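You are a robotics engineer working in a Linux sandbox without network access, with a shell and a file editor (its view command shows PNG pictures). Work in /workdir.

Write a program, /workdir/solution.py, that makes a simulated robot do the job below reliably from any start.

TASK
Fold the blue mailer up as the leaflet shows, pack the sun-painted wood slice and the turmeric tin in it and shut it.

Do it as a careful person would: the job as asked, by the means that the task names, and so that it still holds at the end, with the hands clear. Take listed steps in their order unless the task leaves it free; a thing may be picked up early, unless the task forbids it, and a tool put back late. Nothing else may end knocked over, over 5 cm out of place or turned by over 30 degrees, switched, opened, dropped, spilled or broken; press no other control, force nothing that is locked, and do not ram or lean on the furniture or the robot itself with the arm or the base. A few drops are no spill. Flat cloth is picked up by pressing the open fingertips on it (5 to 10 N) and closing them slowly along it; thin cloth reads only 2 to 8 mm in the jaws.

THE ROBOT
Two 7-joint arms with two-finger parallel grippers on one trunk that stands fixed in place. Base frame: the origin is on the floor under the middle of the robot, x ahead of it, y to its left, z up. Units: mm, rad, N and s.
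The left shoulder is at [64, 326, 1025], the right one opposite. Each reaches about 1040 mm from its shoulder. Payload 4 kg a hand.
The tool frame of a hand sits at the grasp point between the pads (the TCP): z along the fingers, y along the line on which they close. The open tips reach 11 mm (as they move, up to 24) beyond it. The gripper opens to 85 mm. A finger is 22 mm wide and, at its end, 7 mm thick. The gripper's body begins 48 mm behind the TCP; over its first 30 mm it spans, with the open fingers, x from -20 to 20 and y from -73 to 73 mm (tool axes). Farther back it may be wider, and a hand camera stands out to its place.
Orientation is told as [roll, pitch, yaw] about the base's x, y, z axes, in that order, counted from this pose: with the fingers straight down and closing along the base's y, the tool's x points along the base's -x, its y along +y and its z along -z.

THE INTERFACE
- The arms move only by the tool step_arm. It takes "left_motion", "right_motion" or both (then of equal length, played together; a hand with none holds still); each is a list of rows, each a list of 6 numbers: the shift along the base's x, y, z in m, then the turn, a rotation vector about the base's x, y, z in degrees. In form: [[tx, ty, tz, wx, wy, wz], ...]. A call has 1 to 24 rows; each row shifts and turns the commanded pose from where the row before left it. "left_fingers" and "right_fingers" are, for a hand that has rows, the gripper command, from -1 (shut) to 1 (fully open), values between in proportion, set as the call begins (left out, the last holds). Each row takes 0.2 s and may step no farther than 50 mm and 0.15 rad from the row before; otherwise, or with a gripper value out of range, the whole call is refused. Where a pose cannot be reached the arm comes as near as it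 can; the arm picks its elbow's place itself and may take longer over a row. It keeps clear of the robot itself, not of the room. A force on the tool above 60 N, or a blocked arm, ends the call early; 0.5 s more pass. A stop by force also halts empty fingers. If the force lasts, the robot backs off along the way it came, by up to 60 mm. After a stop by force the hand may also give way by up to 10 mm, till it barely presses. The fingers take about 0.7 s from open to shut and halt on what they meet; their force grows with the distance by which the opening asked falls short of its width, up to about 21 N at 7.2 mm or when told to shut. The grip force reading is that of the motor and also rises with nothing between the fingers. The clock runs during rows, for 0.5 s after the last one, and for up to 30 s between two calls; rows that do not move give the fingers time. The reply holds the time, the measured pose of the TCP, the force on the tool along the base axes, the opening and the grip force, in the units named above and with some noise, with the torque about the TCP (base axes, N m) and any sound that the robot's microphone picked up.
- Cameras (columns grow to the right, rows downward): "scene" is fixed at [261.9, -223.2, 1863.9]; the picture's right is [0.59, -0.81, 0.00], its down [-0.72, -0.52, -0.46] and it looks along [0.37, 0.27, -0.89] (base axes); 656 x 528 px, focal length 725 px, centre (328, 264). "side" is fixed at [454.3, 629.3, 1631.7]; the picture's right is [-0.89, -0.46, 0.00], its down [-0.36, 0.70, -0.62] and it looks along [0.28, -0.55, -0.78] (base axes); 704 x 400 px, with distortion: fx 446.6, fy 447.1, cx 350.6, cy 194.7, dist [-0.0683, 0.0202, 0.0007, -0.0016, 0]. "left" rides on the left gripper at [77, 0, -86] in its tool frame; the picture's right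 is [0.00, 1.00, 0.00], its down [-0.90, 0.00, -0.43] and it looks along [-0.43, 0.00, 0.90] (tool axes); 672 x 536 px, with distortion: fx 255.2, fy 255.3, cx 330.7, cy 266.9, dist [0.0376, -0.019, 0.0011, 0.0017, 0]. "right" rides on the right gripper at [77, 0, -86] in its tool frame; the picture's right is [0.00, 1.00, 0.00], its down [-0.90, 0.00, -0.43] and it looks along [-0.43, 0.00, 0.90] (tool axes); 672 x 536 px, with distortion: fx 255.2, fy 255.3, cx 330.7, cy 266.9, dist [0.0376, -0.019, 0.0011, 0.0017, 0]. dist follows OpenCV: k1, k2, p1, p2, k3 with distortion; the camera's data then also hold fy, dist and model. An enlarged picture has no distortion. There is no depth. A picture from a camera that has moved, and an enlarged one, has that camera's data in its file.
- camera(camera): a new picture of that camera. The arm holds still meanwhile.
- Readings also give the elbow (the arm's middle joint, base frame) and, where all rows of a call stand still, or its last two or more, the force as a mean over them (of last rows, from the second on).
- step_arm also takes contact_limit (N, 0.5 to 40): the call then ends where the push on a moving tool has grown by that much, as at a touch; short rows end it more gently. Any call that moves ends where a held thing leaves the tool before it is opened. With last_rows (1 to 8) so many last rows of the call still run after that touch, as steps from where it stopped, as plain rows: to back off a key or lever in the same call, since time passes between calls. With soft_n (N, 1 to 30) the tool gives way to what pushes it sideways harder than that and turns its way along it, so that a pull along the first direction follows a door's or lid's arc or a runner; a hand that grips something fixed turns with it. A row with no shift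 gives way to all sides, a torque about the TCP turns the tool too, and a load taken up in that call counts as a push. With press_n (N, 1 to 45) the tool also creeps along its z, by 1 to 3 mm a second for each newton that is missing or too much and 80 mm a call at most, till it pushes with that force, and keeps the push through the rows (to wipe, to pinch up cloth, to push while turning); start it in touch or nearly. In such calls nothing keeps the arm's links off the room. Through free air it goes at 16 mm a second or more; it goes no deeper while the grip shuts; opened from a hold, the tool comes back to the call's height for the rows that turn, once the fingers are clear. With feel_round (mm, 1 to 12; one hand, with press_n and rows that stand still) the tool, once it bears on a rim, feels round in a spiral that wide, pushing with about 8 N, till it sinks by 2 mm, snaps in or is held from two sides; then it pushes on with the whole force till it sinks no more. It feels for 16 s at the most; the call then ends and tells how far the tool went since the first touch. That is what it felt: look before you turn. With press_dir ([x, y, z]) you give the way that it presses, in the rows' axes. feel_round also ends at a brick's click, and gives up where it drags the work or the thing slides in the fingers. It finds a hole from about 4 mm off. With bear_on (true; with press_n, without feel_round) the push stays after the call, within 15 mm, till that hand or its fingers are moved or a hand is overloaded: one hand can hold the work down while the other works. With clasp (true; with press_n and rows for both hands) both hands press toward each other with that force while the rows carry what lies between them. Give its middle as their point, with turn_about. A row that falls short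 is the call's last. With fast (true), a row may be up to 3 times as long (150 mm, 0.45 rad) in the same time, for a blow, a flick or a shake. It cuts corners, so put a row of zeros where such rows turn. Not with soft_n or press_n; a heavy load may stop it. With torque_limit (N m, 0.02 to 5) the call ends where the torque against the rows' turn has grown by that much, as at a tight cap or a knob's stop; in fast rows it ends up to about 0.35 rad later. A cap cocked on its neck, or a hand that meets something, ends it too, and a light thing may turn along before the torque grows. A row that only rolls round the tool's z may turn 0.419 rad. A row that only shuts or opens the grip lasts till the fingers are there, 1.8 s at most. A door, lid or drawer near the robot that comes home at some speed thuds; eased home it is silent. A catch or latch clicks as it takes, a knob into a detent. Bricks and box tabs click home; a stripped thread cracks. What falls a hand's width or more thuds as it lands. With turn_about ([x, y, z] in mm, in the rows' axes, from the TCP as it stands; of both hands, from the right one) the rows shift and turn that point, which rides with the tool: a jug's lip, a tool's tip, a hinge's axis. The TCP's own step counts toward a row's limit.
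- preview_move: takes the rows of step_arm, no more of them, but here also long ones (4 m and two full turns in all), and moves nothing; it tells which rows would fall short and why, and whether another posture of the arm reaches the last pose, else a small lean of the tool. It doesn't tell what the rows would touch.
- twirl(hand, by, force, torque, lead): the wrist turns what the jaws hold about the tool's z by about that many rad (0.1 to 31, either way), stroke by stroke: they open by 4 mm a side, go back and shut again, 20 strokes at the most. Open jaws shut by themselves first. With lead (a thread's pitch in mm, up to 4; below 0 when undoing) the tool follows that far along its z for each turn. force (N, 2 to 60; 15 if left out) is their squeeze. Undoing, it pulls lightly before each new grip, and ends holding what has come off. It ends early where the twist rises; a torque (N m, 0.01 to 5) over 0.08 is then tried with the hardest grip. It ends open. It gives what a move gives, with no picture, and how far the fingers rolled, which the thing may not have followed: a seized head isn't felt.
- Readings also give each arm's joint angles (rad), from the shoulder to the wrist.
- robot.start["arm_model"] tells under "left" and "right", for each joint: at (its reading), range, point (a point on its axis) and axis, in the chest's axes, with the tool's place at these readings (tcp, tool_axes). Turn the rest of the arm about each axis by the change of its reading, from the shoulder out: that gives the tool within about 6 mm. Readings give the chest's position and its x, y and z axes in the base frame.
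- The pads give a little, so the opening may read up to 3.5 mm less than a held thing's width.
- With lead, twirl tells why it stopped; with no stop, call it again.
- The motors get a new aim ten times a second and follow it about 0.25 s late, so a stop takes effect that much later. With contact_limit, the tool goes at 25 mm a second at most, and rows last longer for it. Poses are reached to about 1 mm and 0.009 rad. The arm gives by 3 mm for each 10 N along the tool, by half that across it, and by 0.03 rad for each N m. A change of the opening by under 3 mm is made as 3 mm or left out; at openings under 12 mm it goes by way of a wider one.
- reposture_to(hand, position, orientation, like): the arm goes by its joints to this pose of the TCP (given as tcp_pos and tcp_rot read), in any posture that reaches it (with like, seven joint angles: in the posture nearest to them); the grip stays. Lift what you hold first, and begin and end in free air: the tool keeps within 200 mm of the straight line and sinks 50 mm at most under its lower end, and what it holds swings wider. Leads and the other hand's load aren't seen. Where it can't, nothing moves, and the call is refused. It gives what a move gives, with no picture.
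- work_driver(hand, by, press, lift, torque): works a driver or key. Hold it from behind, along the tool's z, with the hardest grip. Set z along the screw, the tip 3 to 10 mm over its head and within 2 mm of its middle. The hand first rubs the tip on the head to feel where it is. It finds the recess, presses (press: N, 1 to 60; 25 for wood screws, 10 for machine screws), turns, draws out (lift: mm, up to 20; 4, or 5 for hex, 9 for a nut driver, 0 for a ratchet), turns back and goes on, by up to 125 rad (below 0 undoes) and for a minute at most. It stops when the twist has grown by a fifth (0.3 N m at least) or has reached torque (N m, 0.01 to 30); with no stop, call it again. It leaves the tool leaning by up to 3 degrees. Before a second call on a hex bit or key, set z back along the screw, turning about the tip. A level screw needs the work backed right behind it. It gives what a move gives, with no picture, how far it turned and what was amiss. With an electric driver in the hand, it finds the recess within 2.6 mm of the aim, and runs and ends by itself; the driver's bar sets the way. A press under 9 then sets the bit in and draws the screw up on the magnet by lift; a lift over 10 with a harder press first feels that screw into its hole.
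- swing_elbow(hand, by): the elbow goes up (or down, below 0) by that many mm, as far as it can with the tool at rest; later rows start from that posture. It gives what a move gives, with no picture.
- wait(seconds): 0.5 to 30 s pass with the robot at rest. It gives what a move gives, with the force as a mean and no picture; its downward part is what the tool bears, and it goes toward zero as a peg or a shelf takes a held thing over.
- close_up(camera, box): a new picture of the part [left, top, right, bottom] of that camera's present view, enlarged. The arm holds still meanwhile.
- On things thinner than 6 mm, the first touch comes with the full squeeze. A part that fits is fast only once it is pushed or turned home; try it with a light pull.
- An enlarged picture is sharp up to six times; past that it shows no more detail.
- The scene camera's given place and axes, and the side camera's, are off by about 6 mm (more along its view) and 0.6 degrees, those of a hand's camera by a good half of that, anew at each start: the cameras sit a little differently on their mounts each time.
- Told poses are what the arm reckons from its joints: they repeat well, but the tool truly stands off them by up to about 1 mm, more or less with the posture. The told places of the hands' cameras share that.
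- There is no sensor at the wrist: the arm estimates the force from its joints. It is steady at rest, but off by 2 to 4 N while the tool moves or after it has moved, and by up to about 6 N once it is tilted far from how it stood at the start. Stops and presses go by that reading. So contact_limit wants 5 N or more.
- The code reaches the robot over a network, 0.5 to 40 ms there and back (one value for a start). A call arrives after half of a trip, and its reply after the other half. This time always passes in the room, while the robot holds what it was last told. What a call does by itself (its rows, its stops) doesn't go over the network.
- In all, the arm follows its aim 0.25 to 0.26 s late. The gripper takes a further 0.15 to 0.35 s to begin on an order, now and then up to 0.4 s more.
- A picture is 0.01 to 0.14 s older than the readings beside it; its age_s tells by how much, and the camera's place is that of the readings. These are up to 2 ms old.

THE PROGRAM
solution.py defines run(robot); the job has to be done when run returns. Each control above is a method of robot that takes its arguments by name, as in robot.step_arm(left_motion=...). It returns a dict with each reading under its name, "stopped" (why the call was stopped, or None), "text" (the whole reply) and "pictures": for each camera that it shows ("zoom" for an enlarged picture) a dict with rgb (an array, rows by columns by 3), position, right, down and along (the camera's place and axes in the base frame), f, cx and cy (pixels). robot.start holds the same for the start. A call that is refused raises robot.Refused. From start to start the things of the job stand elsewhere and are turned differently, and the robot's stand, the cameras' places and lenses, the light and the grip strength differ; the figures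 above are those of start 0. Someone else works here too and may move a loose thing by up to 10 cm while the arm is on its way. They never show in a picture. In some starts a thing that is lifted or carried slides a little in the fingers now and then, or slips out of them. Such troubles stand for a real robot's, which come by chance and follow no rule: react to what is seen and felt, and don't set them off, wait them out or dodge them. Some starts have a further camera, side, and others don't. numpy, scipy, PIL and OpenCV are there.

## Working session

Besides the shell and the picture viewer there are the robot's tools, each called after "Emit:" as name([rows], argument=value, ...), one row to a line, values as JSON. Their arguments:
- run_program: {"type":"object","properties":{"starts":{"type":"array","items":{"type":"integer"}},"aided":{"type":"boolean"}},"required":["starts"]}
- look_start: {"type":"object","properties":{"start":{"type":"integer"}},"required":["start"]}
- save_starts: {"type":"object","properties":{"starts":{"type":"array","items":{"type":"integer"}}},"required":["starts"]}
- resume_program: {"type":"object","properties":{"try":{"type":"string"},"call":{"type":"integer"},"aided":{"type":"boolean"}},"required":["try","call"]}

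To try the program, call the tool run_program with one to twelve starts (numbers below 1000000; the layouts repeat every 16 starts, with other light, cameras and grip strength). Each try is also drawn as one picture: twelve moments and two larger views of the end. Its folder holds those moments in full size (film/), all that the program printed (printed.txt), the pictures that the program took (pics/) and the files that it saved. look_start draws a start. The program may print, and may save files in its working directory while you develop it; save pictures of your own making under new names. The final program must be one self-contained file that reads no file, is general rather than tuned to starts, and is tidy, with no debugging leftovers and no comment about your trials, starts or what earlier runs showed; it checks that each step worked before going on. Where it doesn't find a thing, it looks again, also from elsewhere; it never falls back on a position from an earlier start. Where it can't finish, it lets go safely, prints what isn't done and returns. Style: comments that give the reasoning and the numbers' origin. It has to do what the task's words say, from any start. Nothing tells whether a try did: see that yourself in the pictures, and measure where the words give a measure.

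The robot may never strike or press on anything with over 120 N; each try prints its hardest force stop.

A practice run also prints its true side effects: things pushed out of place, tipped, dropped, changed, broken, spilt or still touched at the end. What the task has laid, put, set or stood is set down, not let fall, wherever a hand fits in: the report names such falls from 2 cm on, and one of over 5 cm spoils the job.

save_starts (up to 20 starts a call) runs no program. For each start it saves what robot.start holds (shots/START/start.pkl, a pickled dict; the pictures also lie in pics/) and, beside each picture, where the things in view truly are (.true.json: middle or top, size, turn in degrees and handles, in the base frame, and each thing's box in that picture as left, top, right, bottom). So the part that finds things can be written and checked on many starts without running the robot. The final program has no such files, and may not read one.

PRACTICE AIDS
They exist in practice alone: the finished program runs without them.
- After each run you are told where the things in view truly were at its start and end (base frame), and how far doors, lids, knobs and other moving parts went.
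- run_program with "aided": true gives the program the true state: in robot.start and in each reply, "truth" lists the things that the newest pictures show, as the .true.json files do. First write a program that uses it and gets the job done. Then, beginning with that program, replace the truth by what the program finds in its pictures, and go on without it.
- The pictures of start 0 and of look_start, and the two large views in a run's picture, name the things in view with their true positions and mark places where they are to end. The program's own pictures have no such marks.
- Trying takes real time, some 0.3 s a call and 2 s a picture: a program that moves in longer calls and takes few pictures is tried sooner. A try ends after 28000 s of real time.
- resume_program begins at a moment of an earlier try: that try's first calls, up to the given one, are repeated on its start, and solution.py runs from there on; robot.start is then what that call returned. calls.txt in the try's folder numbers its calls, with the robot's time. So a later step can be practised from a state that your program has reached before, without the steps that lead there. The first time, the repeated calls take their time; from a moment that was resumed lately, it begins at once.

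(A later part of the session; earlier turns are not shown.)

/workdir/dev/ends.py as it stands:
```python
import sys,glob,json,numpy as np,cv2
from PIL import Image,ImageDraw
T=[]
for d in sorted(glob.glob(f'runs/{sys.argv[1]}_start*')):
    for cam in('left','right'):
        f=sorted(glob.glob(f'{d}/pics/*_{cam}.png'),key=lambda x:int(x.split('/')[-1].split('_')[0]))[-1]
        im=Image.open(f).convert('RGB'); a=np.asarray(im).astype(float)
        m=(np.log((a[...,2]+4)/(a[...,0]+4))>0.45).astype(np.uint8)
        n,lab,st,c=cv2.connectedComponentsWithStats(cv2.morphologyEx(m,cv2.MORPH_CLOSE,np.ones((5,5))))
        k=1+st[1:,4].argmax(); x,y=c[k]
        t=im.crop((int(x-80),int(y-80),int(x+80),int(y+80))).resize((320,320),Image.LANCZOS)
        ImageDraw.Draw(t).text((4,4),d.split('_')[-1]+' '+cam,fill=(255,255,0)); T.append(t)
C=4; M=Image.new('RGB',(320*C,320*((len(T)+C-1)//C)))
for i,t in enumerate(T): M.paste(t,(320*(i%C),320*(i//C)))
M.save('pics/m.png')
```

```bash
cd /workdir && cmp solution.py dev/final_v2.py && echo same && python3 dev/ends.py 052 && ls runs | tail -14 && wc -l solution.py
```

```text
same
050_start13
051_start13
052_start108
052_start109
052_start110
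052_start111
052_start112
052_start113
052_start114
052_start115
052_start116
052_start117
052_start118
052_start119
1291 solution.py
```

View /workdir/pics/m.png

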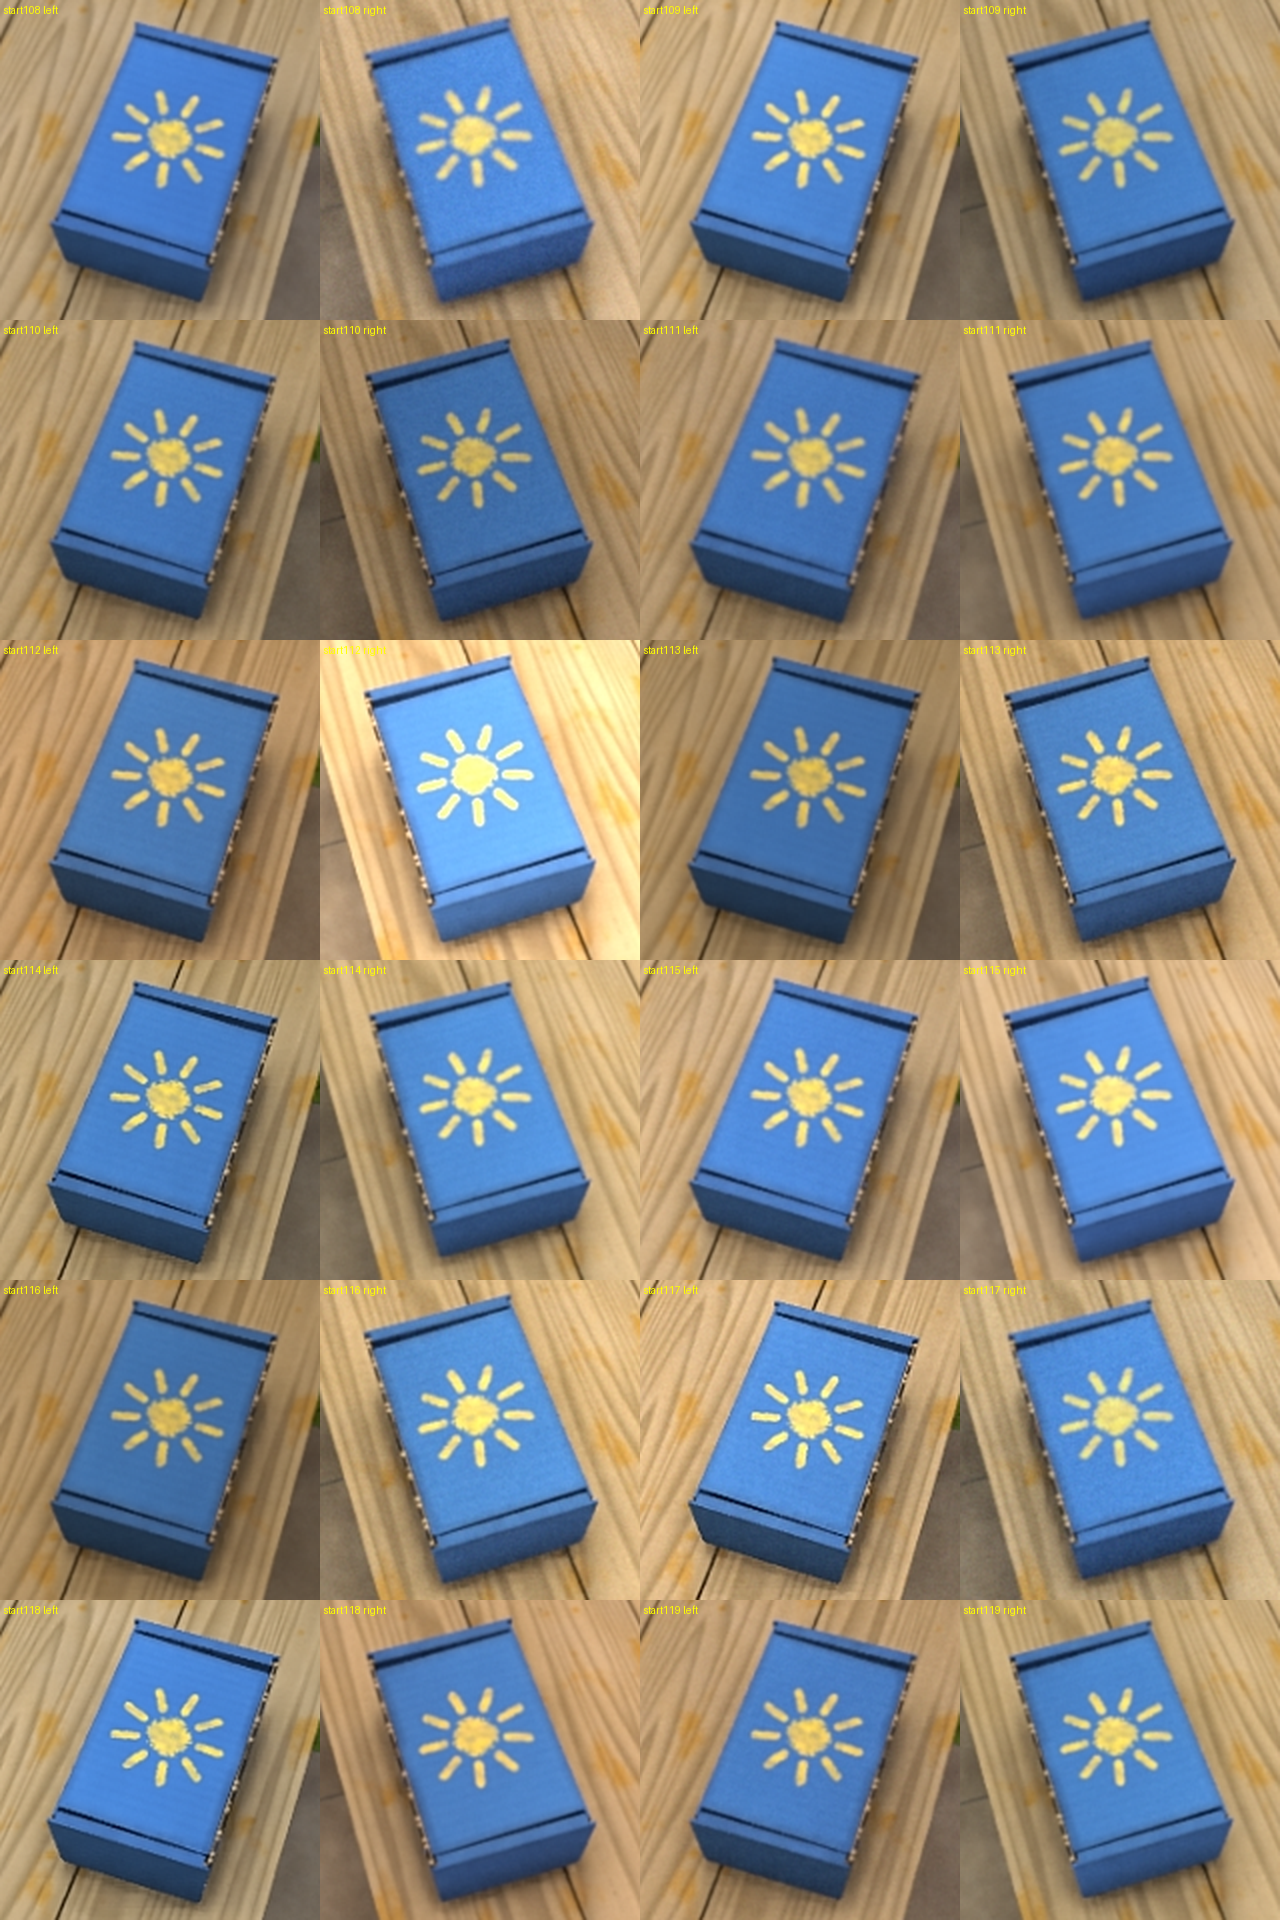

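```bash
cd /workdir && cat dev/ends.py && ls runs/052_start112 && cat runs/052_start112/printed.txt && grep -nE "open\(|pickle|imwrite|\.save\(|truth|start [0-9]|run 0|trial" solution.py
```

```text
import sys,glob,json,numpy as np,cv2
from PIL import Image,ImageDraw
T=[]
for d in sorted(glob.glob(f'runs/{sys.argv[1]}_start*')):
    for cam in('left','right'):
        f=sorted(glob.glob(f'{d}/pics/*_{cam}.png'),key=lambda x:int(x.split('/')[-1].split('_')[0]))[-1]
        im=Image.open(f).convert('RGB'); a=np.asarray(im).astype(float)
        m=(np.log((a[...,2]+4)/(a[...,0]+4))>0.45).astype(np.uint8)
        n,lab,st,c=cv2.connectedComponentsWithStats(cv2.morphologyEx(m,cv2.MORPH_CLOSE,np.ones((5,5))))
        k=1+st[1:,4].argmax(); x,y=c[k]
        t=im.crop((int(x-80),int(y-80),int(x+80),int(y+80))).resize((320,320),Image.LANCZOS)
        ImageDraw.Draw(t).text((4,4),d.split('_')[-1]+' '+cam,fill=(255,255,0)); T.append(t)
C=4; M=Image.new('RGB',(320*C,320*((len(T)+C-1)//C)))
for i,t in enumerate(T): M.paste(t,(320*(i%C),320*(i//C)))
M.save('pics/m.png')
calls.txt
film
film.png
pics
printed.txt
solution.py
While packing the wood slice: the left hand lost its hold.
The mailer is folded, packed and shut.
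```

```bash
cd /workdir && for d in runs/052_start*; do cmp -s solution.py $d/solution.py && echo "$d same: $(tr '\n' '|' < $d/printed.txt)"; done
```

```text
runs/052_start108 same: The mailer is folded, packed and shut.|
runs/052_start109 same: The mailer is folded, packed and shut.|
runs/052_start110 same: The mailer is folded, packed and shut.|
runs/052_start111 same: The mailer is folded, packed and shut.|
runs/052_start112 same: While packing the wood slice: the left hand lost its hold.|The mailer is folded, packed and shut.|
runs/052_start113 same: The mailer is folded, packed and shut.|
runs/052_start114 same: The mailer is folded, packed and shut.|
runs/052_start115 same: The mailer is folded, packed and shut.|
runs/052_start116 same: The mailer is folded, packed and shut.|
runs/052_start117 same: The mailer is folded, packed and shut.|
runs/052_start118 same: The mailer is folded, packed and shut.|
runs/052_start119 same: The mailer is folded, packed and shut.|
```

View /workdir/runs/052_start112/film.png

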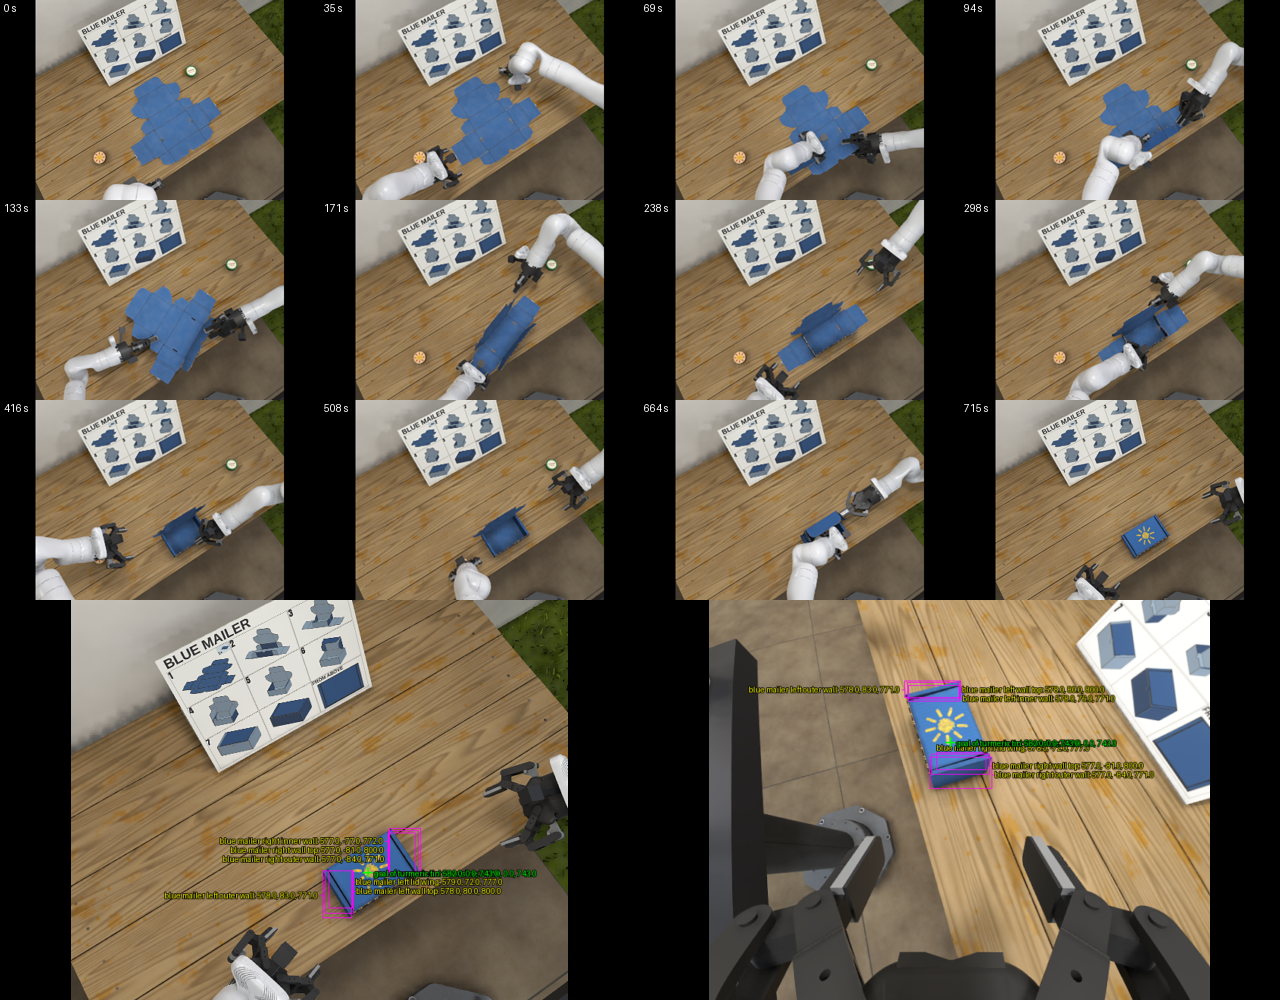

